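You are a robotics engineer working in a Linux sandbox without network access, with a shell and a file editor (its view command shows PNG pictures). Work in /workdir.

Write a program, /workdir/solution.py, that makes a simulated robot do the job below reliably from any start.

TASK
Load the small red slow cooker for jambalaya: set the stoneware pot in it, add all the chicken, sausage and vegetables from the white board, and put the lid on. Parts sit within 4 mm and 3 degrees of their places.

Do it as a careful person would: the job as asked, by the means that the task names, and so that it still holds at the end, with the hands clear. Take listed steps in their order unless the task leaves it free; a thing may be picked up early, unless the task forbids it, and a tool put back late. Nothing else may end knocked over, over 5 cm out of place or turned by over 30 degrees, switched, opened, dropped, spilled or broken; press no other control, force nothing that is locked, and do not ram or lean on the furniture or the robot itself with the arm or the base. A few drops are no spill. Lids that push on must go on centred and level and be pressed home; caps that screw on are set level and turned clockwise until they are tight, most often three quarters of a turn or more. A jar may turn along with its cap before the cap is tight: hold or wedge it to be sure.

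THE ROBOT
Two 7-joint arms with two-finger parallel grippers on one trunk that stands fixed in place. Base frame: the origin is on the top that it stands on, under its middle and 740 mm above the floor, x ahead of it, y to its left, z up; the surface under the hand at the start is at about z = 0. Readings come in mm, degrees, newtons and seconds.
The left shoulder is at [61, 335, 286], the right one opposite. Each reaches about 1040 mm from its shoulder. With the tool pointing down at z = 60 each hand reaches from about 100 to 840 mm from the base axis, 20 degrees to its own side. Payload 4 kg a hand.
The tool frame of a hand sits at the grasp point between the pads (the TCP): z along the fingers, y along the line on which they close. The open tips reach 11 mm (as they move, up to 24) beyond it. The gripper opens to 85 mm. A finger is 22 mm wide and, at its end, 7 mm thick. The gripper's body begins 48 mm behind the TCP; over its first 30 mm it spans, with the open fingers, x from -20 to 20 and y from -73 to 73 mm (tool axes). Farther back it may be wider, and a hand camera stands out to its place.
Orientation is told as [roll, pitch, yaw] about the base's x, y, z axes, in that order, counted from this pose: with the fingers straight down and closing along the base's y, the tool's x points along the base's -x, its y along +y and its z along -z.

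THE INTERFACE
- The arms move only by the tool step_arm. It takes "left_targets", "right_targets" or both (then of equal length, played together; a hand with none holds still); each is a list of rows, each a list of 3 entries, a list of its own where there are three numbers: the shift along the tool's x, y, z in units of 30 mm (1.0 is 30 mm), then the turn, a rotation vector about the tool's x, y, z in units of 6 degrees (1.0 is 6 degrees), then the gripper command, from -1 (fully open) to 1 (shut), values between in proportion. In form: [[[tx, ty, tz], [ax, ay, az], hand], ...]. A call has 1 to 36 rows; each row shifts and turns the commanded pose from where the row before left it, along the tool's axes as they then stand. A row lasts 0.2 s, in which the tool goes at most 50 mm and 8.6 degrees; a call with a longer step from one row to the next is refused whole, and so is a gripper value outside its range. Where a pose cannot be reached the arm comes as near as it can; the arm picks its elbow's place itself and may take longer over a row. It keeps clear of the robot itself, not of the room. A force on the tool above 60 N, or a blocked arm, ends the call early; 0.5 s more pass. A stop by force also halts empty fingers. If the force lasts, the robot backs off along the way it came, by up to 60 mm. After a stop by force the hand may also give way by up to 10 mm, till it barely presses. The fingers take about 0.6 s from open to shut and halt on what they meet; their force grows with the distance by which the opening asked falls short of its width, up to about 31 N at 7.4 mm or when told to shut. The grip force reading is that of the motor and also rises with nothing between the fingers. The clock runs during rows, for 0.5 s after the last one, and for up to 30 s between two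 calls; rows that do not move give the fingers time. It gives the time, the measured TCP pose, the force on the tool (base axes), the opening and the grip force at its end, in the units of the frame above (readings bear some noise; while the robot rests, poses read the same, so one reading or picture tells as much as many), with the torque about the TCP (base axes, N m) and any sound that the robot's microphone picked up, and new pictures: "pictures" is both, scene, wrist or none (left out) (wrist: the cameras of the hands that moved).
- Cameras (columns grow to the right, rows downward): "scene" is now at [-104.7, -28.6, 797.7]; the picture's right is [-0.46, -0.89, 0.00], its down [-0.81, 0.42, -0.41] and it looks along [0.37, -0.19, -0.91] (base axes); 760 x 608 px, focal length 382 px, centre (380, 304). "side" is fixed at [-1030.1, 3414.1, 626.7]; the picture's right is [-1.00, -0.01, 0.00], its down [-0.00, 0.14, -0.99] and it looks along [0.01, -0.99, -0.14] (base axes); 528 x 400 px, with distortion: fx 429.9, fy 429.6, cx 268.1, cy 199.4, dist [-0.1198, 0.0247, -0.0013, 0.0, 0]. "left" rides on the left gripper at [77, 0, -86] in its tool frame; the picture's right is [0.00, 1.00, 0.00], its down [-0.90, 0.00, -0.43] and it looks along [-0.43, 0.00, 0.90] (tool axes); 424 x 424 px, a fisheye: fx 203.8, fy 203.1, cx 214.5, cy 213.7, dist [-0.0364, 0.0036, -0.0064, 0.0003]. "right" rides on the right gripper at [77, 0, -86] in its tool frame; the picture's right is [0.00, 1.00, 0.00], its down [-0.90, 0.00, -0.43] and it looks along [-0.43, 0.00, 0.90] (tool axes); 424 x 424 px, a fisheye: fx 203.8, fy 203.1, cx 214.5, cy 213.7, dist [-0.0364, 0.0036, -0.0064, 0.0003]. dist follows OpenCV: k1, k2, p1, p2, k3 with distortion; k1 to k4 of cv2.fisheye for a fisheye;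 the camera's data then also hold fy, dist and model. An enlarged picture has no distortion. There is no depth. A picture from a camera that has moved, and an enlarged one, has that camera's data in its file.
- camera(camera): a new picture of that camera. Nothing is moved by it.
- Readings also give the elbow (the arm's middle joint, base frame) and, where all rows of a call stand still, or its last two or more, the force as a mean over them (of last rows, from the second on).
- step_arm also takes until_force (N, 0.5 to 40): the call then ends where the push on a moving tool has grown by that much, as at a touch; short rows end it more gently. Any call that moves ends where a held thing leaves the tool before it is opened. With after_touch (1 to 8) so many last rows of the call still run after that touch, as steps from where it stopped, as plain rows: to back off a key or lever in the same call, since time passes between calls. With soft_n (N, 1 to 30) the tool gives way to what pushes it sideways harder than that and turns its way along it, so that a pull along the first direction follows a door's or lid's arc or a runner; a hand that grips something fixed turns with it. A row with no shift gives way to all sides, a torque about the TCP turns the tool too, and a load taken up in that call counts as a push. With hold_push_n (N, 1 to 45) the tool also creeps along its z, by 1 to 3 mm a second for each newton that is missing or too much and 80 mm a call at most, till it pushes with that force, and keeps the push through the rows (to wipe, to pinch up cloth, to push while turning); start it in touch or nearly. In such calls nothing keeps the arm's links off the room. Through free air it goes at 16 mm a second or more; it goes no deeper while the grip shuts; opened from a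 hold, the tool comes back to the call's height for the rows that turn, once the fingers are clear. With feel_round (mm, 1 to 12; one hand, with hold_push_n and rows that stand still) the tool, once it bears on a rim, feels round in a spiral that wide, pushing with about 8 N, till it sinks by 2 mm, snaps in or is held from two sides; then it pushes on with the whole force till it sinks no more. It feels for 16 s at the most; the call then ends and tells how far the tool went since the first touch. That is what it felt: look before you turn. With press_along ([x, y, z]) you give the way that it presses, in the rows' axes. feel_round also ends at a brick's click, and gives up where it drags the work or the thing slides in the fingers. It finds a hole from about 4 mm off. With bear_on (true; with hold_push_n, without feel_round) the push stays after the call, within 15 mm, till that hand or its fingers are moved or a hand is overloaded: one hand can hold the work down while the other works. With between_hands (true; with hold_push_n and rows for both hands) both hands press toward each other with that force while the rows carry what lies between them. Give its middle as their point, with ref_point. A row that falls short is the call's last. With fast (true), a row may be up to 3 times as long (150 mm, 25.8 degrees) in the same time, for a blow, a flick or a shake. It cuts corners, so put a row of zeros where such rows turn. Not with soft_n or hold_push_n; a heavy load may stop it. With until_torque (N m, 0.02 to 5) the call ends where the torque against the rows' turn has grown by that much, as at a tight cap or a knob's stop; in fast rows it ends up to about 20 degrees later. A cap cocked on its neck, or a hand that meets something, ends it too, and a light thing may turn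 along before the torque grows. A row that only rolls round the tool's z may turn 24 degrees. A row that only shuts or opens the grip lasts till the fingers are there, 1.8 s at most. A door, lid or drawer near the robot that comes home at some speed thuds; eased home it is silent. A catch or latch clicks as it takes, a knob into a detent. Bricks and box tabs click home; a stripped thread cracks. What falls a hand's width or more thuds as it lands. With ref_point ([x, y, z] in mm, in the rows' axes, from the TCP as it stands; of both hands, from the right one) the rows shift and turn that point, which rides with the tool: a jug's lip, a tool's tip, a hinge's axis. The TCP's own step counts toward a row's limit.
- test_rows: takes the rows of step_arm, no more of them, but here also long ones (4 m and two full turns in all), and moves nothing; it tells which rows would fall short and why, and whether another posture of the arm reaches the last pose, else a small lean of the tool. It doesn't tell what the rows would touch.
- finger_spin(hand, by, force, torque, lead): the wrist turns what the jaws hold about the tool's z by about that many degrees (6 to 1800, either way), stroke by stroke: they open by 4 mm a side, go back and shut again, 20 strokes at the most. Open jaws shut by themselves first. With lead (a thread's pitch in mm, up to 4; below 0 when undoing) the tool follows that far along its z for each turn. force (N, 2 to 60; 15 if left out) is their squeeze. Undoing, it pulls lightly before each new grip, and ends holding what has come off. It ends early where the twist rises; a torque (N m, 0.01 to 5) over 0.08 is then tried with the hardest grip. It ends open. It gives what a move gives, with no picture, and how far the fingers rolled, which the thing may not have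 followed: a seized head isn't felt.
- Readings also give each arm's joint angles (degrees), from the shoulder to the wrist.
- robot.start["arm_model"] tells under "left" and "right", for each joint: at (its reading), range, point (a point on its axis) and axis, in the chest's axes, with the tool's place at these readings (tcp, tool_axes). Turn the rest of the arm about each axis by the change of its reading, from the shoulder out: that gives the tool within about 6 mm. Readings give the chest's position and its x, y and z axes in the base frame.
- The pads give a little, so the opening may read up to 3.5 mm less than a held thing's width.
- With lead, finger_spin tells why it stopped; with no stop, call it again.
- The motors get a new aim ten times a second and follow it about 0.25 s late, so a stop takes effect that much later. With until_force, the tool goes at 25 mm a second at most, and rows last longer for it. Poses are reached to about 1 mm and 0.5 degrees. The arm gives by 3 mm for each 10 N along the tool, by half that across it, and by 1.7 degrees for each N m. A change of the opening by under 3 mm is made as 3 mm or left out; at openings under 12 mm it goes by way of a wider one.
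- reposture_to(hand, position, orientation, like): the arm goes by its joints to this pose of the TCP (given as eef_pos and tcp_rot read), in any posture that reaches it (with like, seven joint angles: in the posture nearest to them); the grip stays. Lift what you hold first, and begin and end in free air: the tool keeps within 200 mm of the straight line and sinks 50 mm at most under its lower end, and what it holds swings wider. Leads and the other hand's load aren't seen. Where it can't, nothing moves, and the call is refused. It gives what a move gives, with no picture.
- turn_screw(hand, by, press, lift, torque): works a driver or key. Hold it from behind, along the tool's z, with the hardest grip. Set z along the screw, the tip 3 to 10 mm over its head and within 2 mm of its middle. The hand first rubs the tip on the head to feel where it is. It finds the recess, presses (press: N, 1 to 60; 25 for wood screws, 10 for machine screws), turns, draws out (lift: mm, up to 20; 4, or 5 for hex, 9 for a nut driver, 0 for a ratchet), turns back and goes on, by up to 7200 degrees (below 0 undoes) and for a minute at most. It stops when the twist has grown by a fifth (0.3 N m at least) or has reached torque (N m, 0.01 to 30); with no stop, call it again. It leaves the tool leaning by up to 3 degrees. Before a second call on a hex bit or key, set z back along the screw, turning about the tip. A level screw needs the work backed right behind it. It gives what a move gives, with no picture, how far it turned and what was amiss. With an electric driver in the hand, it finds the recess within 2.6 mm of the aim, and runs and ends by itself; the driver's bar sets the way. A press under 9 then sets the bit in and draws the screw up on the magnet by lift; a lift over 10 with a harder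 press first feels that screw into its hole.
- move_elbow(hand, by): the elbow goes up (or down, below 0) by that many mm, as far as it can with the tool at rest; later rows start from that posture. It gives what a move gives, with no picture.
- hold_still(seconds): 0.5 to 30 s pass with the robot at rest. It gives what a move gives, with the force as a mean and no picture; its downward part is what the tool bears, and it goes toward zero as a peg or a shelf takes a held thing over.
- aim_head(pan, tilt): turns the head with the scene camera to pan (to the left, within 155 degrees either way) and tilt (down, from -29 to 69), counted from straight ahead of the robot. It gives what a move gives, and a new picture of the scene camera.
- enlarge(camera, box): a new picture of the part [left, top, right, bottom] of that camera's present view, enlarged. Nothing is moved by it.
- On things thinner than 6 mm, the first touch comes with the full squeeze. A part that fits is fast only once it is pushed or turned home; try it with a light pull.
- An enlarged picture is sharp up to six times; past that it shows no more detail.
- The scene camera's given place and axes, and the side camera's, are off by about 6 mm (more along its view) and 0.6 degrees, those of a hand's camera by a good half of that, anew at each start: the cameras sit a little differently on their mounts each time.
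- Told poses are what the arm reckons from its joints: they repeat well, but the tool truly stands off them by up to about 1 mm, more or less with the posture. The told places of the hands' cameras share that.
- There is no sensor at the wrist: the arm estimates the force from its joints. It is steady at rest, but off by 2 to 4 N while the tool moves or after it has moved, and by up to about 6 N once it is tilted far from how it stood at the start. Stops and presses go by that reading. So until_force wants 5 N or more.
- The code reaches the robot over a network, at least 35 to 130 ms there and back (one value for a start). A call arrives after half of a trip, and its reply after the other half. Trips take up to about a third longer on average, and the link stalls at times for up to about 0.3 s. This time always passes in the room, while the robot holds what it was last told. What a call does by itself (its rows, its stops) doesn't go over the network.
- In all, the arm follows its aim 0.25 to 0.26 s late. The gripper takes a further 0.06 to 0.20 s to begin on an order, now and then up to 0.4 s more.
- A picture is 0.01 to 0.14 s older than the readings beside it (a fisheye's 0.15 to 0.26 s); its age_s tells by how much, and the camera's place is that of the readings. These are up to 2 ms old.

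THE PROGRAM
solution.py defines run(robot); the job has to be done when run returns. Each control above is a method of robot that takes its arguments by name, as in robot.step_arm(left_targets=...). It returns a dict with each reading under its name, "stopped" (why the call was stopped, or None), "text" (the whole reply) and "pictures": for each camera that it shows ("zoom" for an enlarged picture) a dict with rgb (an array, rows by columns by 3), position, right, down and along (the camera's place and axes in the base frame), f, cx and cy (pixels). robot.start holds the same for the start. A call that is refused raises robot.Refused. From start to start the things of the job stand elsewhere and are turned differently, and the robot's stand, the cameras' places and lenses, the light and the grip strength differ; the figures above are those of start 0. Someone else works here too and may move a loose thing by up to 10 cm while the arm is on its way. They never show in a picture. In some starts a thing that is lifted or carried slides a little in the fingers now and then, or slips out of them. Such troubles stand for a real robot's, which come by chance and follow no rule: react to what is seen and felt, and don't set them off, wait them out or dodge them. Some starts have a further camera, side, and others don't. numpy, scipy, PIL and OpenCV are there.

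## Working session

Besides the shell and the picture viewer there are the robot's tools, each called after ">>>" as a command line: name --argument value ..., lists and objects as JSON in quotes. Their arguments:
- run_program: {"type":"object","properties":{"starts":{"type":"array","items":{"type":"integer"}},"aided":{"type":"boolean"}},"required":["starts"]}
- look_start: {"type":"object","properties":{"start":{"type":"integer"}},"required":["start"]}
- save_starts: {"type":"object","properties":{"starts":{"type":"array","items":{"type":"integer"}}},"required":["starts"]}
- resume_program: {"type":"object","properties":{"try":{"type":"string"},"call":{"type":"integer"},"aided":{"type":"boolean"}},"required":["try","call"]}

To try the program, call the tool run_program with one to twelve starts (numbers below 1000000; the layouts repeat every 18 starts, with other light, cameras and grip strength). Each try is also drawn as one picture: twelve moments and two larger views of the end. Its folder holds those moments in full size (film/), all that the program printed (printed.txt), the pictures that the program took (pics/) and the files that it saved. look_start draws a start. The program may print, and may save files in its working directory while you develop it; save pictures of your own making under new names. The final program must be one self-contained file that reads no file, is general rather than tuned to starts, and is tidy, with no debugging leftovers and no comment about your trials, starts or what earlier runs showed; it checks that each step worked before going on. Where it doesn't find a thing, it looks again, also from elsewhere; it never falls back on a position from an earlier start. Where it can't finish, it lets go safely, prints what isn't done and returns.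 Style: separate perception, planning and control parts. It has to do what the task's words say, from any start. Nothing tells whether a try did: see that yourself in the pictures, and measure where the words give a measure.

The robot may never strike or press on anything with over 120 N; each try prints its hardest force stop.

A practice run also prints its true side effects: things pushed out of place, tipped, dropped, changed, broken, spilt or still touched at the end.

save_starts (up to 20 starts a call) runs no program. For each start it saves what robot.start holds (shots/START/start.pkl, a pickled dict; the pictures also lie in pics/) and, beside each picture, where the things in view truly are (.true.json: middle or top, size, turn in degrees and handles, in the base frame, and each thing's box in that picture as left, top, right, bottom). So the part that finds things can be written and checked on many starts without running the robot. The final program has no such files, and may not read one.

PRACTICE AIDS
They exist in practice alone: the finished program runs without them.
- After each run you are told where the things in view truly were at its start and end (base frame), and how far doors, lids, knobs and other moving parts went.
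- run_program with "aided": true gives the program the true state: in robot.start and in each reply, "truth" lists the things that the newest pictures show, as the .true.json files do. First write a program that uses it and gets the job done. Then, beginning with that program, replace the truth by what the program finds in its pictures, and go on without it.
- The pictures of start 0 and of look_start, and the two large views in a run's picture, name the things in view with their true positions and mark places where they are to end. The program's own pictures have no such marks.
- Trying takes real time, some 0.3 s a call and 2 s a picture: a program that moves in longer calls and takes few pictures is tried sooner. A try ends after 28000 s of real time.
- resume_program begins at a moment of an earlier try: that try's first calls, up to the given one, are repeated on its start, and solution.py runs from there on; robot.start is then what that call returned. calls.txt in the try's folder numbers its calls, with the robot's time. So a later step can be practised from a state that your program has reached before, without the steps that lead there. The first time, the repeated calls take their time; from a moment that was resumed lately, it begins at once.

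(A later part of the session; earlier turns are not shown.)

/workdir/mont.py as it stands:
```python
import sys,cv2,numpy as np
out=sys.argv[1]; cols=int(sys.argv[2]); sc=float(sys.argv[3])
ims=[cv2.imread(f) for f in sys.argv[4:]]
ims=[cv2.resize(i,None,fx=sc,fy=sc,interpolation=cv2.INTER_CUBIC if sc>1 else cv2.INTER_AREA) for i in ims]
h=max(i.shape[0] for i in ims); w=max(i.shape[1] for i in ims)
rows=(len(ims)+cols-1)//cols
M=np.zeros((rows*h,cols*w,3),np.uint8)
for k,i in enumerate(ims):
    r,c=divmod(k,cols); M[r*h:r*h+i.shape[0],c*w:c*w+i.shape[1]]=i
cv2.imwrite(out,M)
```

View /workdir/v/b.png

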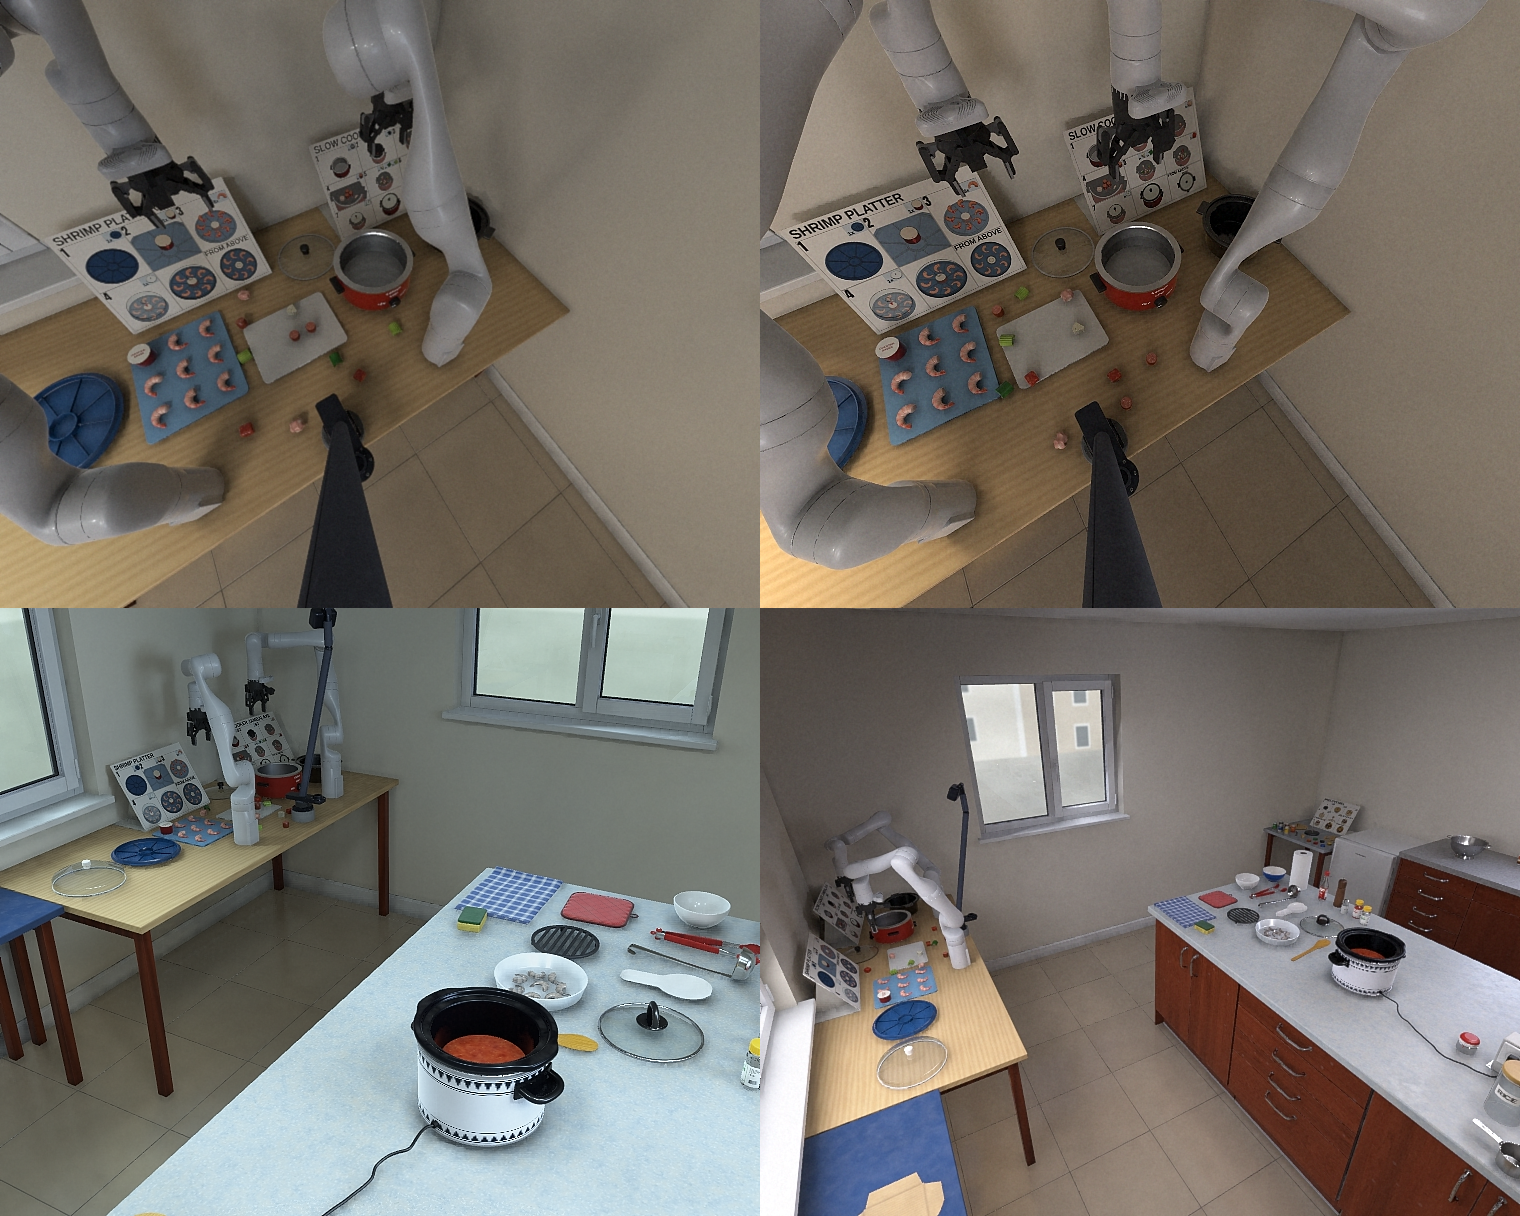

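```bash
cd /workdir; cat > summ.py <<'E'
import json,glob,pickle,sys
for s in map(int,sys.argv[1:]):
    things={}
    for f in sorted(glob.glob(f'shots/{s}/pics/*.true.json')):
        for t in json.load(open(f))['things']:
            things[(t['name'],tuple(t.get('centre',t.get('top',[]))))]=t
    st=pickle.load(open(f'shots/{s}/start.pkl','rb'))
    print('=== start',s,'L',st['left_eef_pos'],'R',st['right_eef_pos'],'head',st.get('head pan, tilt'),list(st['pictures']),st['pictures']['scene']['position'], st['chest position'] if 'chest position' in st else None)
    food=[]
    for (n,c),t in sorted(things.items()):
        if 'size' not in t: print('   ??',t); continue
        if n.split()[-1] in('piece','chunk','wedge'):
            food.append(f"{n[:3]}({c[0]:.0f},{c[1]:.0f},{c[2]:.0f}{' t%d'%t['tilt'] if t['tilt'] else ''})")
        else: print('   ',n,[int(x) for x in c],[int(x) for x in t['size']],t['yaw'],t['tilt'])
    print('   ',len(food),' '.join(food))
E
python3 summ.py $(seq 0 17) | cut -c1-330
```

```text
=== start 0 L [345.2, 149.7, 384.8] R [490.4, -233.9, 322.1] head [-27.3, 65.7] ['scene', 'right', 'left', 'side'] [-104.7  -28.6  797.7] [0.1, -0.1, 285.9]
    black stoneware pot [286, -476, 48] [254, 216, 96] -84.0 0
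    jambalaya leaflet [561, -405, 133] [420, 193, 265] -86.0 0
    small glass lid [504, -46, 26] [192, 192, 51] -95.0 0
    small red slow cooker [306, -190, 59] [268, 240, 118] -90.0 0
    white cutting board [256, 98, 4] [250, 190, 8] -90.0 0
    11 bel(221,131,17) cel(49,135,9) cel(84,42,9) chi(307,1,20) chi(333,53,20) oni(420,147,10) sau(151,111,17 t24) sau(244,178,20) sau(390,207,12) tom(240,5,18) tom(336,107,18)
=== start 1 L [387.5, 247.6, 336.3] R [427.9, -167.9, 305.9] head None ['scene', 'right', 'left', 'side'] [ 492.2 2342.1 1068.6] [0.0, 0.1, 285.9]
    black stoneware pot [320, -481, 48] [254, 216, 96] -138.0 0
    jambalaya leaflet [634, -331, 133] [420, 193, 265] -90.0 0
   ?? {'name': 'small cooker dial', 'centre': [227.0, -140.0, 49.0], 'moves': 'turns', 'axis': [1.0, 0.0, 0.0], 'pivot': [235.0, -140.0, 49.0], 'now': 0.0, 'shut_open': [0.0, 180.0]}
    small glass lid [567, 5, 26] [192, 192, 51] -99.0 0
    small red slow cooker [356, -140, 59] [268, 240, 118] -90.0 0
    11 bel(144,157,9) cel(269,108,17) cel(315,300,14 t14) chi(262,32,20) chi(358,97,20) oni(138,90,10) sau(102,229,12) sau(159,9,12) sau(177,-172,12) tom(372,170,18) tom(469,212,10)
=== start 2 L [454.2, -70.3, 386.3] R [323.6, -476.1, 378.6] head None ['scene', 'right', 'left', 'side'] [ 609.3 1734.  1440.6] [0.1, -0.0, 286.0]
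    black stoneware pot [242, -705, 48] [254, 216, 96] -7.0 0
    shrimp platter leaflet [642, 85, 133] [420, 193, 265] -90.0 0
   ?? {'name': 'small cooker dial', 'centre': [176.0, -408.0, 49.0], 'moves': 'turns', 'axis': [0.99, 0.13, 0.0], 'pivot': [184.0, -407.0, 49.0], 'now': 0.0, 'shut_open': [0.0, 180.0]}
    small glass lid [555, -243, 26] [192, 192, 51] -90.0 0
    small red slow cooker [304, -391, 59] [268, 240, 118] -83.0 0
    11 bel(286,-155,17) cel(44,-160,9) cel(370,-81,17) chi(110,-236,12) chi(112,-51,12) oni(308,-76,18) sau(157,42,12) sau(217,-93,20) sau(289,-12,20) tom(372,-9,18) tom(475,-31,10)
=== start 3 L [363.8, 96.3, 347.6] R [514.0, -435.1, 300.6] head None ['scene', 'right', 'left', 'side'] [ 508.3 2092.6 1231.6] [-0.1, 0.1, 285.8]
    black stoneware pot [265, -552, 48] [254, 216, 96] -100.0 0
    jambalaya leaflet [579, -447, 133] [420, 193, 265] -85.0 0
    small glass lid [509, -95, 26] [192, 192, 51] -81.0 0
    small red slow cooker [264, -250, 59] [268, 240, 118] -86.0 0
    white cutting board [256, 48, 4] [250, 190, 8] -90.0 0
    11 bel(433,85,9) cel(187,5,17) cel(252,197,13 t14) chi(198,-63,20) chi(334,127,20) oni(44,-142,10) sau(108,53,12) sau(317,183,17 t24) sau(343,18,20) tom(274,4,18) tom(423,145,10)
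=== start 4 L [455.4, 66.0, 379.2] R [506.2, -430.0, 324.4] head [-31.7, 60.7] ['scene', 'right', 'left', 'side'] [-101.5  -36.2  803.4] [0.1, -0.1, 285.7]
    black stoneware pot [368, -611, 48] [254, 216, 96] 26.0 0
    jambalaya leaflet [642, -490, 133] [420, 193, 265] -90.0 0
    shrimp platter leaflet [642, 185, 133] [420, 193, 265] -90.0 0
    small glass lid [548, -149, 26] [192, 192, 51] -100.0 0
    small red slow cooker [356, -290, 59] [268, 240, 118] -90.0 0
    11 bel(178,-68,9) cel(172,-258,9) cel(318,143,9) chi(75,91,12) chi(505,79,12) oni(372,-27,18) sau(294,-50,20) sau(294,0,20) sau(412,115,16 t22) tom(105,-101,10) tom(130,200,10)
=== start 5 L [458.1, -33.3, 386.2] R [353.7, -292.6, 385.3] head [-30.6, 61.8] ['scene', 'right', 'left', 'side'] [-102.   -34.3  802.2] [0.1, -0.1, 285.8]
    black stoneware pot [315, -614, 48] [254, 216, 96] 31.0 0
   ?? {'name': 'small cooker dial', 'centre': [226.0, -289.0, 49.0], 'moves': 'turns', 'axis': [1.0, -0.01, 0.0], 'pivot': [233.0, -289.0, 49.0], 'now': 0.0, 'shut_open': [0.0, 180.0]}
    small glass lid [548, -142, 26] [192, 192, 51] -95.0 0
    small red slow cooker [354, -290, 59] [268, 240, 118] -90.0 0
    white cutting board [306, -2, 4] [250, 190, 8] -90.0 0
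    11 bel(233,154,14 t16) cel(351,103,17) cel(471,21,9) chi(57,84,12) chi(391,-87,20) oni(282,-71,18) sau(52,-83,12) sau(114,-192,12) sau(444,96,12) tom(126,-92,10) tom(221,86,18)
=== start 6 L [450.6, 93.1, 311.9] R [391.0, -243.0, 375.9] head None ['scene', 'right', 'left', 'side'] [-1975.2  2832.5  1259.8] [-0.0, -0.0, 285.8]
    black stoneware pot [263, -520, 48] [254, 216, 96] 11.0 0
    cooked shrimp [399, 259, 16] [56, 36, 16] -5.0 0
    shrimp platter leaflet [592, 235, 133] [420, 193, 265] -90.0 0
    small glass lid [541, -111, 26] [192, 192, 51] -87.0 0
    small red slow cooker [306, -240, 59] [268, 240, 118] -90.0 0
    11 bel(449,106,9) cel(98,196,9) cel(232,-53,17) chi(165,113,20) chi(417,168,12) oni(103,25,10) sau(8,120,12) sau(93,-147,12) sau(241,6,20) tom(92,-33,10) tom(300,-74,18)
=== start 7 L [407.4, 212.5, 279.2] R [500.9, -212.8, 282.4] head None ['scene', 'right', 'left', 'side'] [ 232.4 2625.1 1408. ] [-0.1, 0.0, 286.1]
    black stoneware pot [264, -494, 48] [254, 216, 96] 106.0 0
    cooked shrimp [346, 315, 16] [56, 36, 16] -11.0 0
    cooked shrimp [436, 314, 16] [56, 36, 16] -6.0 0
    small glass lid [539, -57, 26] [192, 192, 51] -92.0 0
    small red slow cooker [356, -190, 59] [268, 240, 118] -90.0 0
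    11 bel(154,35,9) cel(296,201,17) cel(387,243,13 t17) chi(248,259,17 t25) chi(379,82,20) oni(245,130,18) sau(83,28,12) sau(118,207,12) sau(185,36,14 t90) tom(130,-141,10) tom(504,150,10)
=== start 8 L [543.3, -3.0, 312.8] R [384.3, -507.2, 362.5] head None ['scene', 'right', 'left', 'side'] [-1079.9  2053.5  1555.7] [-0.2, -0.0, 285.9]
    black stoneware pot [217, -573, 48] [254, 216, 96] -170.0 0
    jambalaya leaflet [606, -487, 133] [420, 193, 265] -93.0 0
    shrimp platter leaflet [642, 185, 133] [420, 193, 265] -90.0 0
    small glass lid [574, -150, 26] [192, 192, 51] -95.0 0
    small red slow cooker [356, -290, 59] [268, 240, 118] -90.0 0
    11 bel(124,-53,9) cel(146,130,9) cel(363,83,17) chi(137,-130,12) chi(467,14,12) oni(143,-195,10) sau(195,-252,12) sau(214,51,20) sau(357,27,20) tom(392,-59,18) tom(462,94,10)
=== start 9 L [538.0, 71.8, 326.8] R [446.6, -310.3, 289.9] head None ['scene', 'right', 'left', 'side'] [-1452.9  2103.7  1392.4] [-0.0, 0.0, 285.9]
    black stoneware pot [271, -484, 48] [254, 216, 96] -89.0 0
    jambalaya leaflet [634, -407, 133] [420, 193, 265] -91.0 0
    shrimp platter leaflet [642, 285, 133] [420, 193, 265] -90.0 0
    small glass lid [587, -60, 26] [192, 192, 51] -88.0 0
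    small red slow cooker [356, -190, 59] [268, 240, 118] -90.0 0
    11 bel(154,40,9) cel(251,-14,17) cel(483,180,9) chi(170,266,12) chi(270,165,20) oni(153,-48,10) sau(150,-118,12) sau(221,74,20) sau(379,241,12) tom(447,16,10) tom(505,90,10)
=== start 10 L [363.2, 98.3, 356.2] R [466.5, -279.3, 333.8] head None ['scene', 'right', 'left', 'side'] [-1026.1  3739.2  1054.3] [-0.2, -0.0, 285.7]
    black stoneware pot [186, -590, 48] [254, 216, 96] -92.0 0
    cooked shrimp [359, 209, 16] [56, 36, 16] -10.0 0
    small glass lid [571, -150, 26] [192, 192, 51] -99.0 0
    small red slow cooker [356, -290, 59] [268, 240, 118] -90.0 0
    white cutting board [306, -2, 4] [250, 190, 8] -90.0 0
    11 bel(478,64,9) cel(271,34,17) cel(394,134,13 t19) chi(110,-48,12) chi(484,0,12) oni(298,-59,18) sau(106,96,12) sau(287,97,20) sau(450,119,12) tom(231,-18,18) tom(446,-78,10 t180)
=== start 11 L [459.6, 18.6, 376.9] R [442.9, -444.0, 282.3] head [-27.3, 63.5] ['scene', 'right', 'left', 'side'] [-102.1  -29.8  800.1] [-0.1, 0.1, 285.9]
    black stoneware pot [320, -592, 48] [254, 216, 96] 9.0 0
    jambalaya leaflet [584, -493, 133] [420, 193, 265] -92.0 0
    shrimp platter leaflet [592, 185, 133] [420, 193, 265] -90.0 0
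    small glass lid [523, -157, 26] [192, 192, 51] -90.0 0
    small red slow cooker [301, -284, 59] [268, 240, 118] -88.0 0
    11 bel(240,115,17) cel(179,107,17) cel(403,116,9) chi(91,-160,12) chi(177,-20,20) oni(225,51,18) sau(3,93,12) sau(96,-36,12) sau(425,22,12) tom(78,105,10) tom(284,2,18)
=== start 12 L [428.7, 166.1, 336.8] R [438.9, -135.7, 323.5] head None ['scene', 'right', 'left', 'side'] [-546.1 2815.9 1404.6] [0.0, -0.1, 285.8]
    black stoneware pot [293, -460, 48] [254, 216, 96] -38.0 0
   ?? {'name': 'small cooker dial', 'centre': [211.0, -129.0, 49.0], 'moves': 'turns', 'axis': [1.0, -0.05, 0.0], 'pivot': [219.0, -130.0, 49.0], 'now': 0.0, 'shut_open': [0.0, 180.0]}
    small glass lid [537, -8, 26] [192, 192, 51] -85.0 0
    small red slow cooker [340, -136, 59] [268, 240, 118] -93.0 0
    white cutting board [306, 148, 4] [250, 190, 8] -90.0 0
    11 bel(133,228,9) cel(134,98,9) cel(266,45,17) chi(284,243,20) chi(478,161,12) oni(54,68,10) sau(115,-116,12) sau(237,177,20) sau(316,90,20) tom(367,180,18) tom(488,233,10)
=== start 13 L [459.1, -24.5, 386.7] R [425.5, -454.3, 286.6] head [-23.0, 62.0] ['scene', 'right', 'left', 'side'] [-98.2 -26.1 801.9] [0.1, 0.1, 285.9]
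    black stoneware pot [387, -570, 48] [254, 216, 96] 2.0 0
    jambalaya leaflet [643, -478, 133] [420, 193, 265] -89.0 0
   ?? {'name': 'small cooker dial', 'centre': [182.0, -304.0, 49.0], 'moves': 'turns', 'axis': [0.99, 0.1, 0.0], 'pivot': [190.0, -303.0, 49.0], 'now': 0.0, 'shut_open': [0.0, 180.0]}
    small glass lid [582, -147, 26] [192, 192, 51] 93.0 0
    small red slow cooker [310, -291, 59] [268, 240, 118] -84.0 0
    11 bel(336,-92,17) cel(100,-163,9) cel(353,-39,17) chi(81,-46,12) chi(325,147,12) oni(411,-42,15 t21) sau(85,93,12) sau(298,83,20) sau(476,-6,12) tom(129,9,10) tom(414,18,14 t20)
=== start 14 L [452.1, 83.9, 349.3] R [377.1, -262.9, 362.6] head [-18.3, 59.5] ['scene', 'right', 'left', 'side'] [-93.4 -22.  804.9] [0.1, -0.1, 285.8]
    black stoneware pot [372, -535, 48] [254, 216, 96] -10.0 0
    shrimp platter leaflet [642, 235, 133] [420, 193, 265] -90.0 0
   ?? {'name': 'small cooker dial', 'centre': [222.0, -251.0, 49.0], 'moves': 'turns', 'axis': [1.0, -0.01, 0.0], 'pivot': [229.0, -251.0, 49.0], 'now': 0.0, 'shut_open': [0.0, 180.0]}
    small glass lid [576, -102, 26] [192, 192, 51] -99.0 0
    small red slow cooker [351, -252, 59] [268, 240, 118] -90.0 0
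    11 bel(106,45,9) cel(263,81,17) cel(464,189,9) chi(272,180,18 t30) chi(394,28,20) oni(141,198,10) sau(175,-206,12) sau(216,145,20) sau(329,-23,20) tom(453,135,10) tom(492,76,10)
=== start 15 L [496.0, 223.0, 300.6] R [429.8, -161.9, 344.4] head None ['scene', 'right', 'left', 'side'] [-865.8 2669.   504.3] [0.0, 0.0, 285.9]
    black stoneware pot [343, -520, 48] [254, 216, 96] 151.0 0
    cooked shrimp [449, 309, 16] [56, 36, 16] -5.0 0
    shrimp platter leaflet [642, 285, 133] [420, 193, 265] -90.0 0
    small glass lid [528, -25, 26] [192, 192, 51] -90.0 0
    small red slow cooker [356, -190, 59] [268, 240, 118] -90.0 0
    11 bel(205,270,13 t18) cel(123,-57,9) cel(411,105,14 t19) chi(282,244,12) chi(306,68,20) oni(237,80,18) sau(88,103,12) sau(145,97,12) sau(490,193,12) tom(414,221,10) tom(476,121,10)
=== start 16 L [371.2, 448.3, 337.2] R [376.1, -14.9, 286.5] head None ['scene', 'right', 'left', 'side'] [ 514.4 2116.2 1432.3] [0.2, -0.1, 285.8]
    black stoneware pot [343, -413, 48] [254, 216, 96] 168.0 0
    cooked shrimp [359, 409, 16] [56, 36, 16] -10.0 0
   ?? {'name': 'small cooker dial', 'centre': [356.0, -87.0, 49.0], 'moves': 'turns', 'axis': [-0.99, -0.12, 0.0], 'pivot': [348.0, -88.0, 49.0], 'now': 0.0, 'shut_open': [0.0, 180.0]}
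    small glass lid [542, 59, 26] [192, 192, 51] -82.0 0
    small red slow cooker [228, -102, 59] [268, 240, 118] 97.0 0
    11 bel(446,-210,9) cel(223,284,17) cel(234,78,17) chi(121,135,12) chi(254,338,16 t17) oni(474,236,10) sau(89,217,12) sau(283,96,20) sau(307,330,16 t21) tom(421,216,15 t21) tom(483,310,10)
=== start 17 L [540.8, -50.1, 298.1] R [387.8, -559.0, 336.2] head None ['scene', 'right', 'left', 'side'] [-674.1 2002.4 1362.4] [-0.1, 0.1, 285.9]
    black stoneware pot [304, -911, 48] [254, 216, 96] 144.0 0
    cooked shrimp [449, -91, 16] [56, 36, 16] -5.0 0
    shrimp platter leaflet [642, -115, 133] [420, 193, 265] -90.0 0
    small glass lid [604, -450, 26] [192, 192, 51] -81.0 0
    small red slow cooker [234, -592, 59] [268, 240, 118] -171.0 0
    11 bel(159,-156,9) cel(192,-321,13 t18) cel(463,-298,9) chi(298,-335,20) chi(375,-219,20) oni(451,-615,10) sau(123,-222,12) sau(262,-209,20) sau(387,-337,20) tom(261,-407,18) tom(442,-194,10)
```

```bash
cd /workdir; python3 mont.py v/w1.png 4 1 shots/{0,1,2,3,4,5}/pics/000_{right,left}.png; python3 mont.py v/w2.png 4 1 shots/{12,13,14,15,16,17}/pics/000_{right,left}.png
```

```text
(no output)
```

View /workdir/v/w1.png

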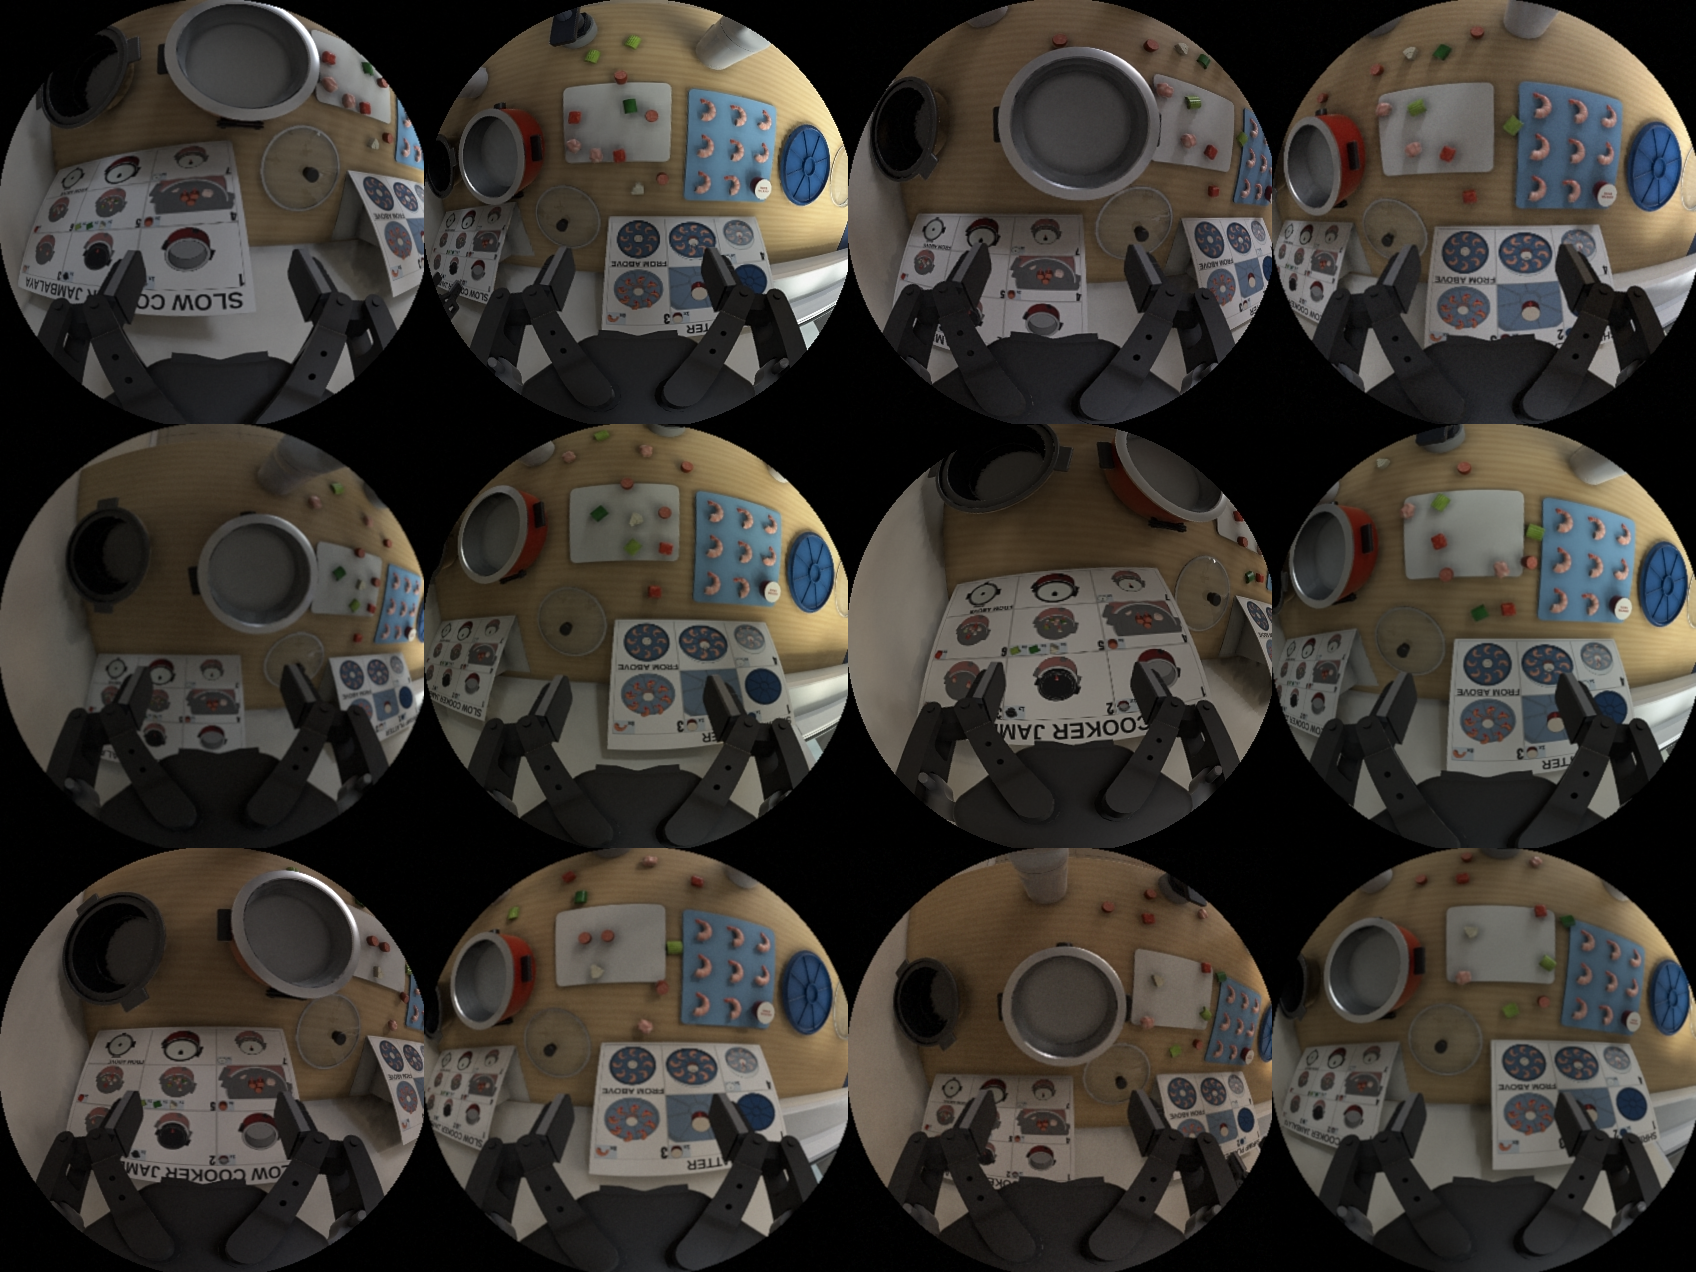

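View /workdir/v/d.png

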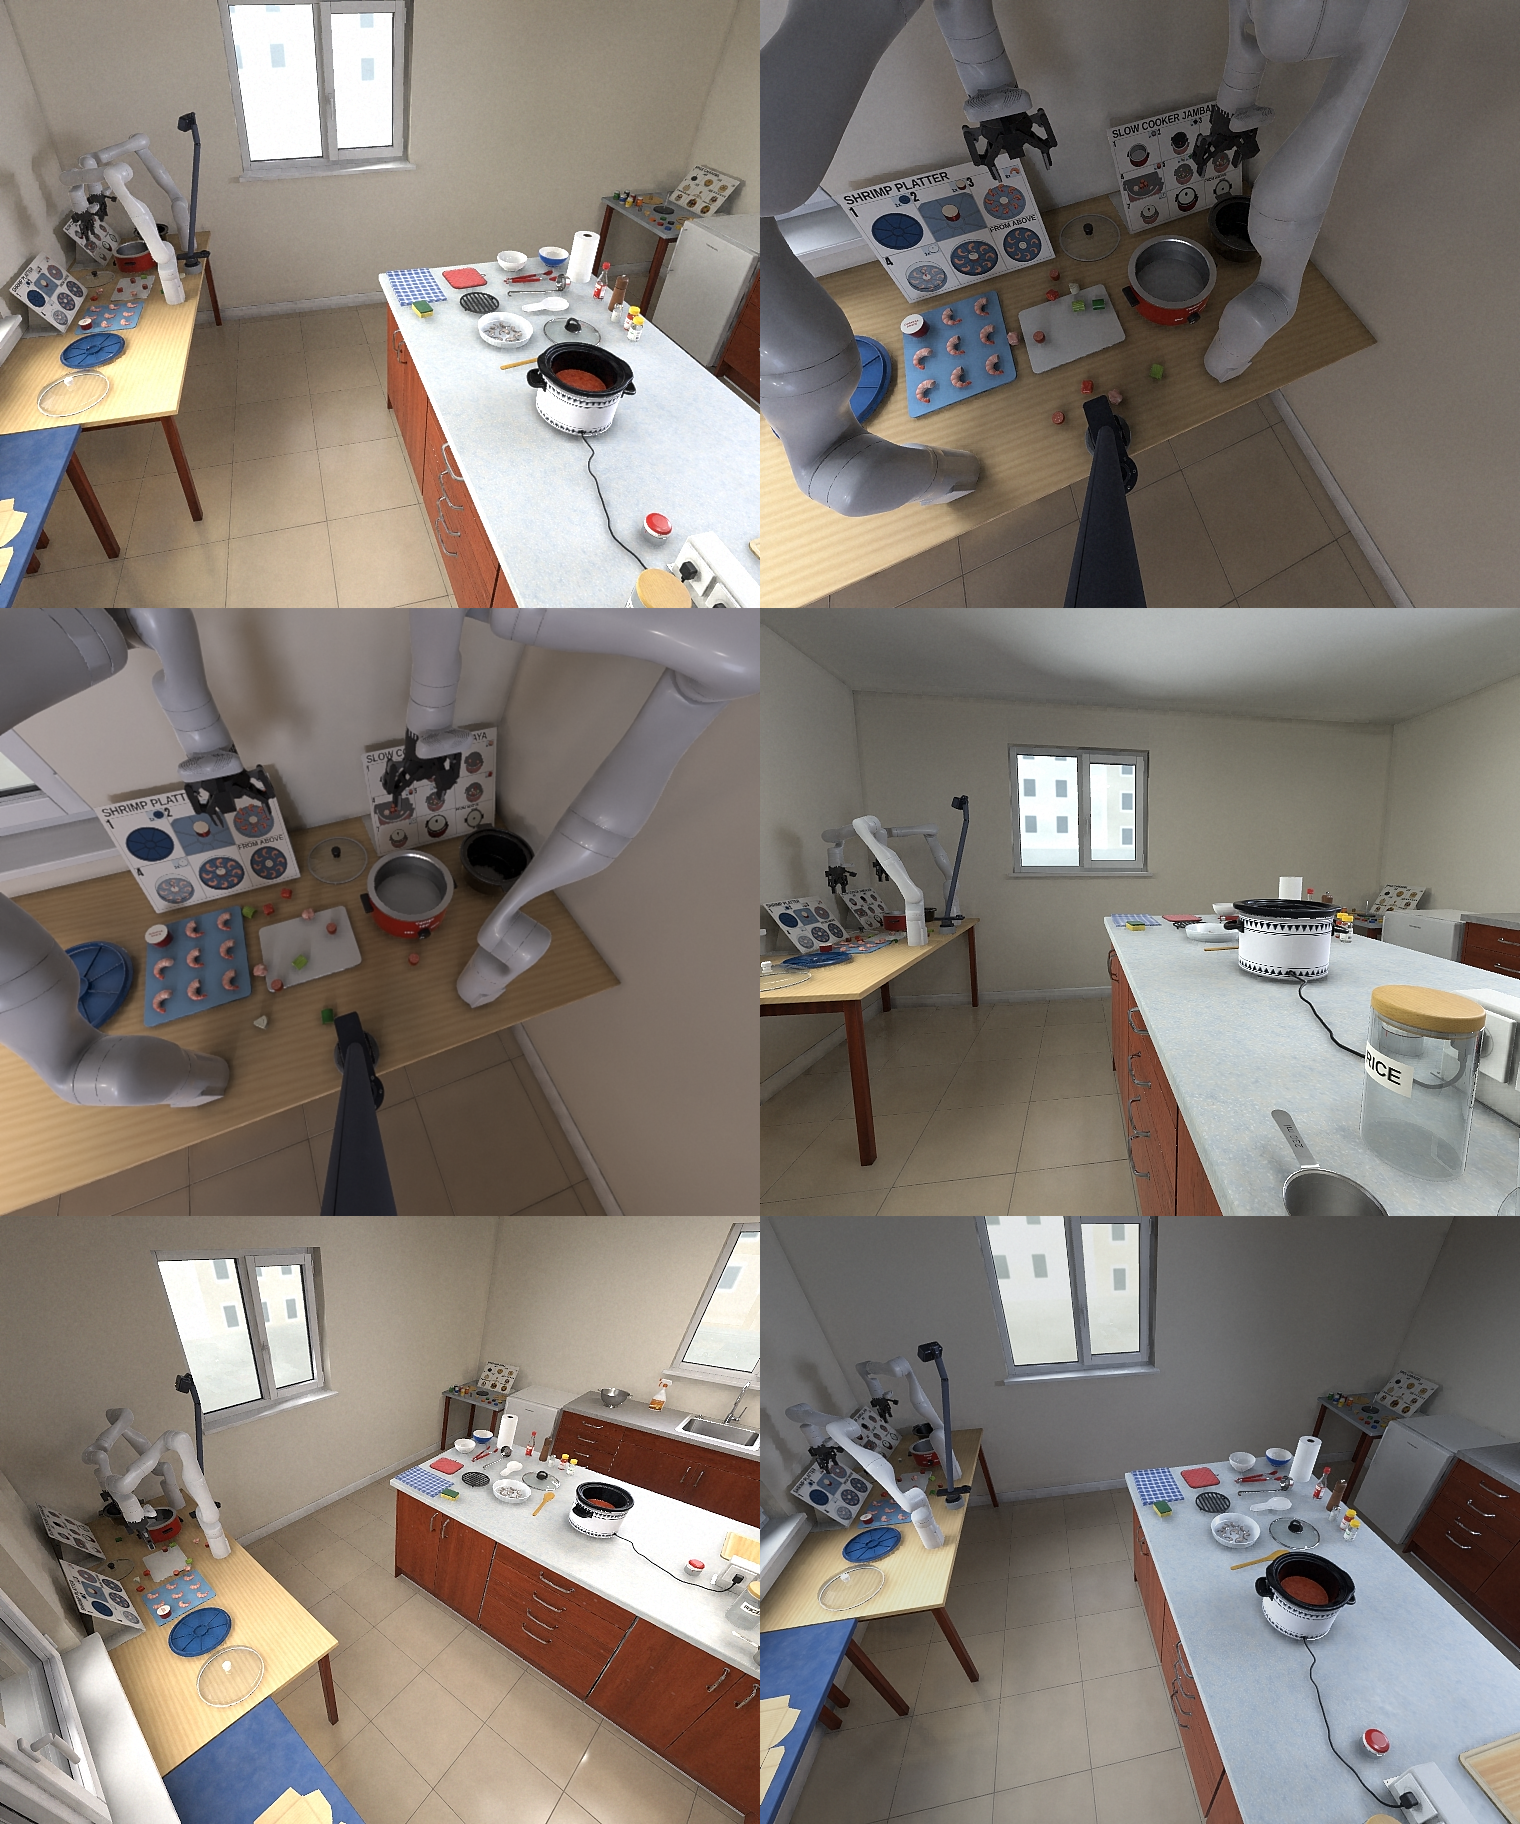

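```bash
cd /workdir; cat > solution.py <<'E'
import numpy as np, cv2
from scipy.spatial.transform import Rotation as Rot
R0=np.diag([-1.,1,-1])
def pose(r,h):
    return np.array(r[h+'_eef_pos'],float), Rot.from_euler('xyz',r[h+'_tcp_rot'],degrees=True).as_matrix()@R0
def rows(p0,Ra,p1,Rb,g,v=45,w=8):
    rv=Rot.from_matrix(Ra.T@Rb).as_rotvec()
    n=int(max(1,np.ceil(np.linalg.norm(p1-p0)/v),np.ceil(np.degrees(np.linalg.norm(rv))/w)))
    out=[];R=Ra
    for i in range(n):
        out.append([list(R.T@(p1-p0)/n/30),list(np.degrees(rv)/n/6),g]); R=R@Rot.from_rotvec(rv/n).as_matrix()
    return out
def run(robot):
    r=robot.start
    print([m for m in dir(robot) if not m.startswith('_')])
    def go(h,p,e):
        nonlocal r
        p0,Ra=pose(r,h)
        r=robot.step_arm(**{h+'_targets':rows(p0,Ra,np.array(p,float),Rot.from_euler('xyz',e,degrees=True).as_matrix()@R0,-1)},pictures='wrist')
        print(r['text'])
    z=robot.enlarge(camera='scene',box=[285,20,485,220]); print(z['text'], {k:(v if k!='rgb' else v.shape) for k,v in z['pictures']['zoom'].items()})
    z=robot.enlarge(camera='scene',box=[285,160,535,330])
    go('right',[420,-420,330],[0,0,0])
    z=robot.enlarge(camera='right',box=[90,140,340,340]); print(z['text'], {k:(v if k!='rgb' else v.shape) for k,v in z['pictures']['zoom'].items()})
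    go('right',[330,-476,230],[0,0,0])
    z=robot.enlarge(camera='right',box=[62,20,362,320]); print(z['text'], {k:(v if k!='rgb' else v.shape) for k,v in z['pictures']['zoom'].items()})
    go('right',[340,-190,260],[0,0,0])
    z=robot.enlarge(camera='right',box=[62,20,362,320])
    go('right',[500,-60,170],[0,0,0])
    z=robot.enlarge(camera='right',box=[112,60,312,260])
    go('left',[330,130,200],[0,0,0])
    z=robot.enlarge(camera='left',box=[62,20,362,320])
E
```

```text
(no output)
```

>>> run_program --starts '[0]' --aided true

```text
start 0: the program ran to its end; ended at 11 s after 12 calls; force stops 0; side effects: none; picture: runs/002_start0/film.png
truly, at the start (base frame, mm): small red slow cooker middle [306.0, -190.0, 59.0], turned -90.0 degrees; black stoneware pot middle [286.0, -476.0, 48.0], turned -84.0 degrees; chicken piece middle [333.0, 53.0, 20.0], turned -175.0 degrees; chicken piece middle [307.0, 1.0, 20.0], turned -146.0 degrees; tomato chunk middle [336.0, 107.0, 18.0], turned 9.0 degrees; tomato chunk middle [240.0, 5.0, 18.0], turned 173.0 degrees; celery piece middle [84.0, 42.0, 9.0], turned 159.0 degrees; celery piece middle [49.0, 135.0, 9.0], turned 154.0 degrees; bell pepper piece middle [221.0, 131.0, 17.0], turned 9.0 degrees; onion wedge middle [420.0, 147.0, 10.0], turned 121.0 degrees; sausage piece middle [151.0, 111.0, 17.0], turned 82.0 degrees; sausage piece middle [390.0, 207.0, 12.0], turned -101.0 degrees; sausage piece middle [244.0, 178.0, 20.0], turned -101.0 degrees; small glass lid middle [504.0, -46.0, 26.0], turned -95.0 degrees; jambalaya leaflet middle [561.0, -405.0, 133.0], turned -86.0 degrees; white cutting board middle [256.0, 98.0, 4.0], turned -90.0 degrees
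truly, at the end (base frame, mm): small red slow cooker middle [306.0, -190.0, 59.0], turned -90.0 degrees; black stoneware pot middle [286.0, -476.0, 48.0], turned -84.0 degrees; chicken piece middle [333.0, 53.0, 20.0], turned -175.0 degrees; chicken piece middle [307.0, 1.0, 20.0], turned -146.0 degrees; tomato chunk middle [336.0, 107.0, 18.0], turned 9.0 degrees; tomato chunk middle [240.0, 5.0, 18.0], turned 173.0 degrees; celery piece middle [84.0, 42.0, 9.0], turned 159.0 degrees; celery piece middle [49.0, 135.0, 9.0], turned 154.0 degrees; bell pepper piece middle [221.0, 131.0, 17.0], turned 9.0 degrees; onion wedge middle [420.0, 147.0, 10.0], turned 121.0 degrees; sausage piece middle [151.0, 111.0, 17.0], turned 82.0 degrees; sausage piece middle [390.0, 207.0, 12.0], turned -101.0 degrees; sausage piece middle [244.0, 178.0, 20.0], turned -101.0 degrees; small glass lid middle [504.0, -46.0, 26.0], turned -95.0 degrees; white cutting board middle [256.0, 98.0, 4.0], turned -90.0 degrees; cooked shrimp middle [309.0, 309.0, 16.0], turned -10.0 degrees
truly, parts that move: small cooker dial turns from 0 (shut) to 180 (open) degrees: 0 at the start, 0 to 0 on the way, 0 at the end
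: array([ 0.4286, -0.0017, -0.9034]), 'f': 98.8, 'cx': 211.8, 'cy': 211.8, 'age_s': 0.163, 'rgb': (424, 424, 3)}
time_s: 6.4
left_eef_pos: [345.3, 149.8, 384.7]
left_tcp_rot: [0.0, 0.0, 0.1]
left_force: [0.0, 0.0, 0.1]
left_moment: [0.01, -0.01, -0.02]
left_gripper_width: 85.1
left_grasp_force: 0.0
left_joint angles: [10.7, 4.1, -23.2, 88.3, 1.6, 87.9, 146.0]
left_elbow: [88.0, 330.9, 705.9]
right_eef_pos: [340.8, -189.8, 260.7]
right_tcp_rot: [-0.4, 0.1, 0.2]
right_force: [-0.7, -0.2, -0.9]
right_moment: [-0.1, -0.05, 0.05]
right_gripper_width: 85.1
right_grasp_force: 0.1
right_joint angles: [-37.1, 20.6, -81.8, 109.6, 22.1, 69.1, 127.7]
right_elbow: [166.9, -424.1, 682.1]
right joints allow a turn about the tool's z of: [320.0, -100.0]
the right upper arm leant on something, up to 9 N
chest position: [0.1, -0.1, 285.9]
chest axes: [[1.0, 0.0001, 0.0], [-0.0001, 1.0, 0.0], [0.0, 0.0, 1.0]]
head pan, tilt: [-27.3, 65.7]
stops so far: 1
time_s: 9.1
left_eef_pos: [345.2, 149.7, 384.8]
left_tcp_rot: [0.0, 0.0, 0.1]
left_force: [0.1, 0.0, 0.0]
left_moment: [0.0, 0.02, -0.03]
left_gripper_width: 85.1
left_grasp_force: 0.1
left_joint angles: [10.7, 4.1, -23.2, 88.3, 1.6, 87.9, 146.0]
left_elbow: [88.0, 330.9, 705.9]
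right_eef_pos: [500.6, -61.5, 171.4]
right_tcp_rot: [0.4, 0.1, -0.2]
right_force: [-0.5, 0.3, -0.8]
right_moment: [-0.1, -0.06, -0.05]
right_gripper_width: 85.1
right_grasp_force: 0.1
right_joint angles: [1.2, 47.5, -57.3, 82.6, 40.5, 71.7, 117.3]
right_elbow: [366.9, -332.1, 573.9]
right joints allow a turn about the tool's z of: [360.0, -70.0]
chest position: [0.1, -0.1, 285.9]
chest axes: [[1.0, 0.0, 0.0], [0.0, 1.0, 0.0], [0.0, 0.0, 1.0]]
head pan, tilt: [-27.3, 65.7]
stops so far: 1
time_s: 10.8
left_eef_pos: [329.7, 129.6, 199.1]
left_tcp_rot: [0.1, 0.1, 0.1]
left_force: [0.0, 0.5, 0.4]
left_moment: [0.0, 0.17, 0.31]
left_gripper_width: 85.1
left_grasp_force: 0.2
left_joint angles: [15.5, 13.5, -25.1, 114.5, 7.1, 53.6, 135.7]
left_elbow: [153.9, 310.0, 696.1]
right_eef_pos: [500.5, -61.4, 171.4]
right_tcp_rot: [0.4, 0.1, -0.2]
right_force: [-0.4, 0.2, -0.9]
right_moment: [-0.08, -0.06, -0.06]
right_gripper_width: 85.1
right_grasp_force: 0.0
right_joint angles: [1.2, 47.5, -57.3, 82.6, 40.5, 71.7, 117.3]
right_elbow: [366.9, -332.1, 573.9]
left joints allow a turn about the tool's z of: [110.0, -330.0]
chest position: [0.1, -0.1, 285.9]
chest axes: [[1.0, 0.0, 0.0], [0.0, 1.0, 0.0], [0.0, 0.0, 1.0]]
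head pan, tilt: [-27.3, 65.7]
stops so far: 1
```

```bash
cd /workdir; ls runs/002_start0 runs/002_start0/*/; cat runs/002_start0/calls.txt | cut -c1-300; grep -v -E "^(left|chest|head)" runs/002_start0/printed.txt | head -70 | cut -c1-400
```

```text
runs/002_start0:
calls.txt
film
film.png
pics
printed.txt
solution.py

runs/002_start0/film/:
00_0s.png
01_0s.png
02_0s.png
03_6s.png
04_6s.png
05_6s.png
06_6s.png
07_6s.png
08_6s.png
09_11s.png
10_11s.png
11_11s.png

runs/002_start0/pics/:
000_left.json
000_left.png
000_right.json
000_right.png
000_scene.json
000_scene.png
000_side.json
000_side.png
001_zoom.json
001_zoom.png
002_zoom.json
002_zoom.png
003_right.json
003_right.png
004_zoom.json
004_zoom.png
005_right.json
005_right.png
006_zoom.json
006_zoom.png
007_right.json
007_right.png
009_zoom.json
009_zoom.png
010_right.json
010_right.png
011_zoom.json
011_zoom.png
012_left.json
012_left.png
013_zoom.json
013_zoom.png
1 0.1 s enlarge
2 0.2 s enlarge
3 2.5 s step_arm
4 2.6 s enlarge
5 4.2 s step_arm
6 4.3 s enlarge
7 6.4 s step_arm
8 6.5 s enlarge
9 9.1 s step_arm
10 9.2 s enlarge
11 10.8 s step_arm
12 10.8 s enlarge
['Refused', 'start']
3.04 times; it has an f, cx and cy of its own {'position': array([-104.7,  -28.6,  797.7]), 'right': array([-0.4589, -0.8885,  0.    ]), 'down': array([-0.8097,  0.4182, -0.4117]), 'along': array([ 0.3658, -0.1889, -0.9113]), 'f': 1160.9, 'cx': 364.8, 'cy': 863.4, 'age_s': 0.052, 'rgb': (608, 760, 3)}
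time_s: 2.5
right_eef_pos: [420.5, -419.6, 330.3]
right_tcp_rot: [0.0, 0.0, 0.1]
right_force: [-0.8, -1.0, -0.7]
right_moment: [-0.05, -0.07, -0.14]
right_gripper_width: 85.1
right_grasp_force: 0.0
right_joint angles: [-68.0, 26.6, -81.0, 91.2, 26.4, 84.9, 165.7]
right_elbow: [118.0, -503.0, 664.9]
right joints allow a turn about the tool's z of: [360.0, -40.0]
1.17 times; it has an f, cx and cy of its own {'position': array([ 343.8, -419. ,  416.8]), 'right': array([-0.003 ,  1.    ,  0.0012]), 'down': array([0.9026, 0.0021, 0.4306]), 'along': array([ 0.4306,  0.0023, -0.9026]), 'f': 239.1, 'cx': 210.6, 'cy': 158.3, 'age_s': 0.154, 'rgb': (424, 424, 3)}
time_s: 4.2
right_eef_pos: [338.2, -470.8, 237.5]
right_tcp_rot: [-0.3, 0.1, 0.3]
right_force: [0.0, -0.1, 0.3]
right_moment: [-0.03, 0.1, 0.03]
right_gripper_width: 85.1
right_grasp_force: 0.0
right_joint angles: [-88.3, 37.6, -95.9, 113.2, 39.2, 75.5, 159.5]
right_elbow: [55.1, -582.1, 623.1]
right joints allow a turn about the tool's z of: [360.0, -50.0]
the right upper arm leant on something, up to 21 N
stops so far: 1
stopped in row 4 (right hand): the arm was blocked; the commanded pose is now the measured one
0.48 times; it has an f, cx and cy of its own {'position': array([ 261.4, -470.2,  324.2]), 'right': array([-0.0046,  1.    , -0.004 ]), 'down': array([0.9034, 0.0059, 0.4286]), 'along': array([ 0.4286, -0.0017, -0.9034]), 'f': 98.8, 'cx': 211.8, 'cy': 211.8, 'age_s': 0.163, 'rgb': (424, 424, 3)}
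time_s: 6.4
right_eef_pos: [340.8, -189.8, 260.7]
right_tcp_rot: [-0.4, 0.1, 0.2]
right_force: [-0.7, -0.2, -0.9]
right_moment: [-0.1, -0.05, 0.05]
right_gripper_width: 85.1
right_grasp_force: 0.1
right_joint angles: [-37.1, 20.6, -81.8, 109.6, 22.1, 69.1, 127.7]
right_elbow: [166.9, -424.1, 682.1]
right joints allow a turn about the tool's z of: [320.0, -100.0]
the right upper arm leant on something, up to 9 N
stops so far: 1
time_s: 9.1
right_eef_pos: [500.6, -61.5, 171.4]
right_tcp_rot: [0.4, 0.1, -0.2]
right_force: [-0.5, 0.3, -0.8]
right_moment: [-0.1, -0.06, -0.05]
right_gripper_width: 85.1
right_grasp_force: 0.1
right_joint angles: [1.2, 47.5, -57.3, 82.6, 40.5, 71.7, 117.3]
right_elbow: [366.9, -332.1, 573.9]
right joints allow a turn about the tool's z of: [360.0, -70.0]
stops so far: 1
time_s: 10.8
right_eef_pos: [500.5, -61.4, 171.4]
right_tcp_rot: [0.4, 0.1, -0.2]
right_force: [-0.4, 0.2, -0.9]
right_moment: [-0.08, -0.06, -0.06]
right_gripper_width: 85.1
right_grasp_force: 0.0
right_joint angles: [1.2, 47.5, -57.3, 82.6, 40.5, 71.7, 117.3]
right_elbow: [366.9, -332.1, 573.9]
stops so far: 1
```

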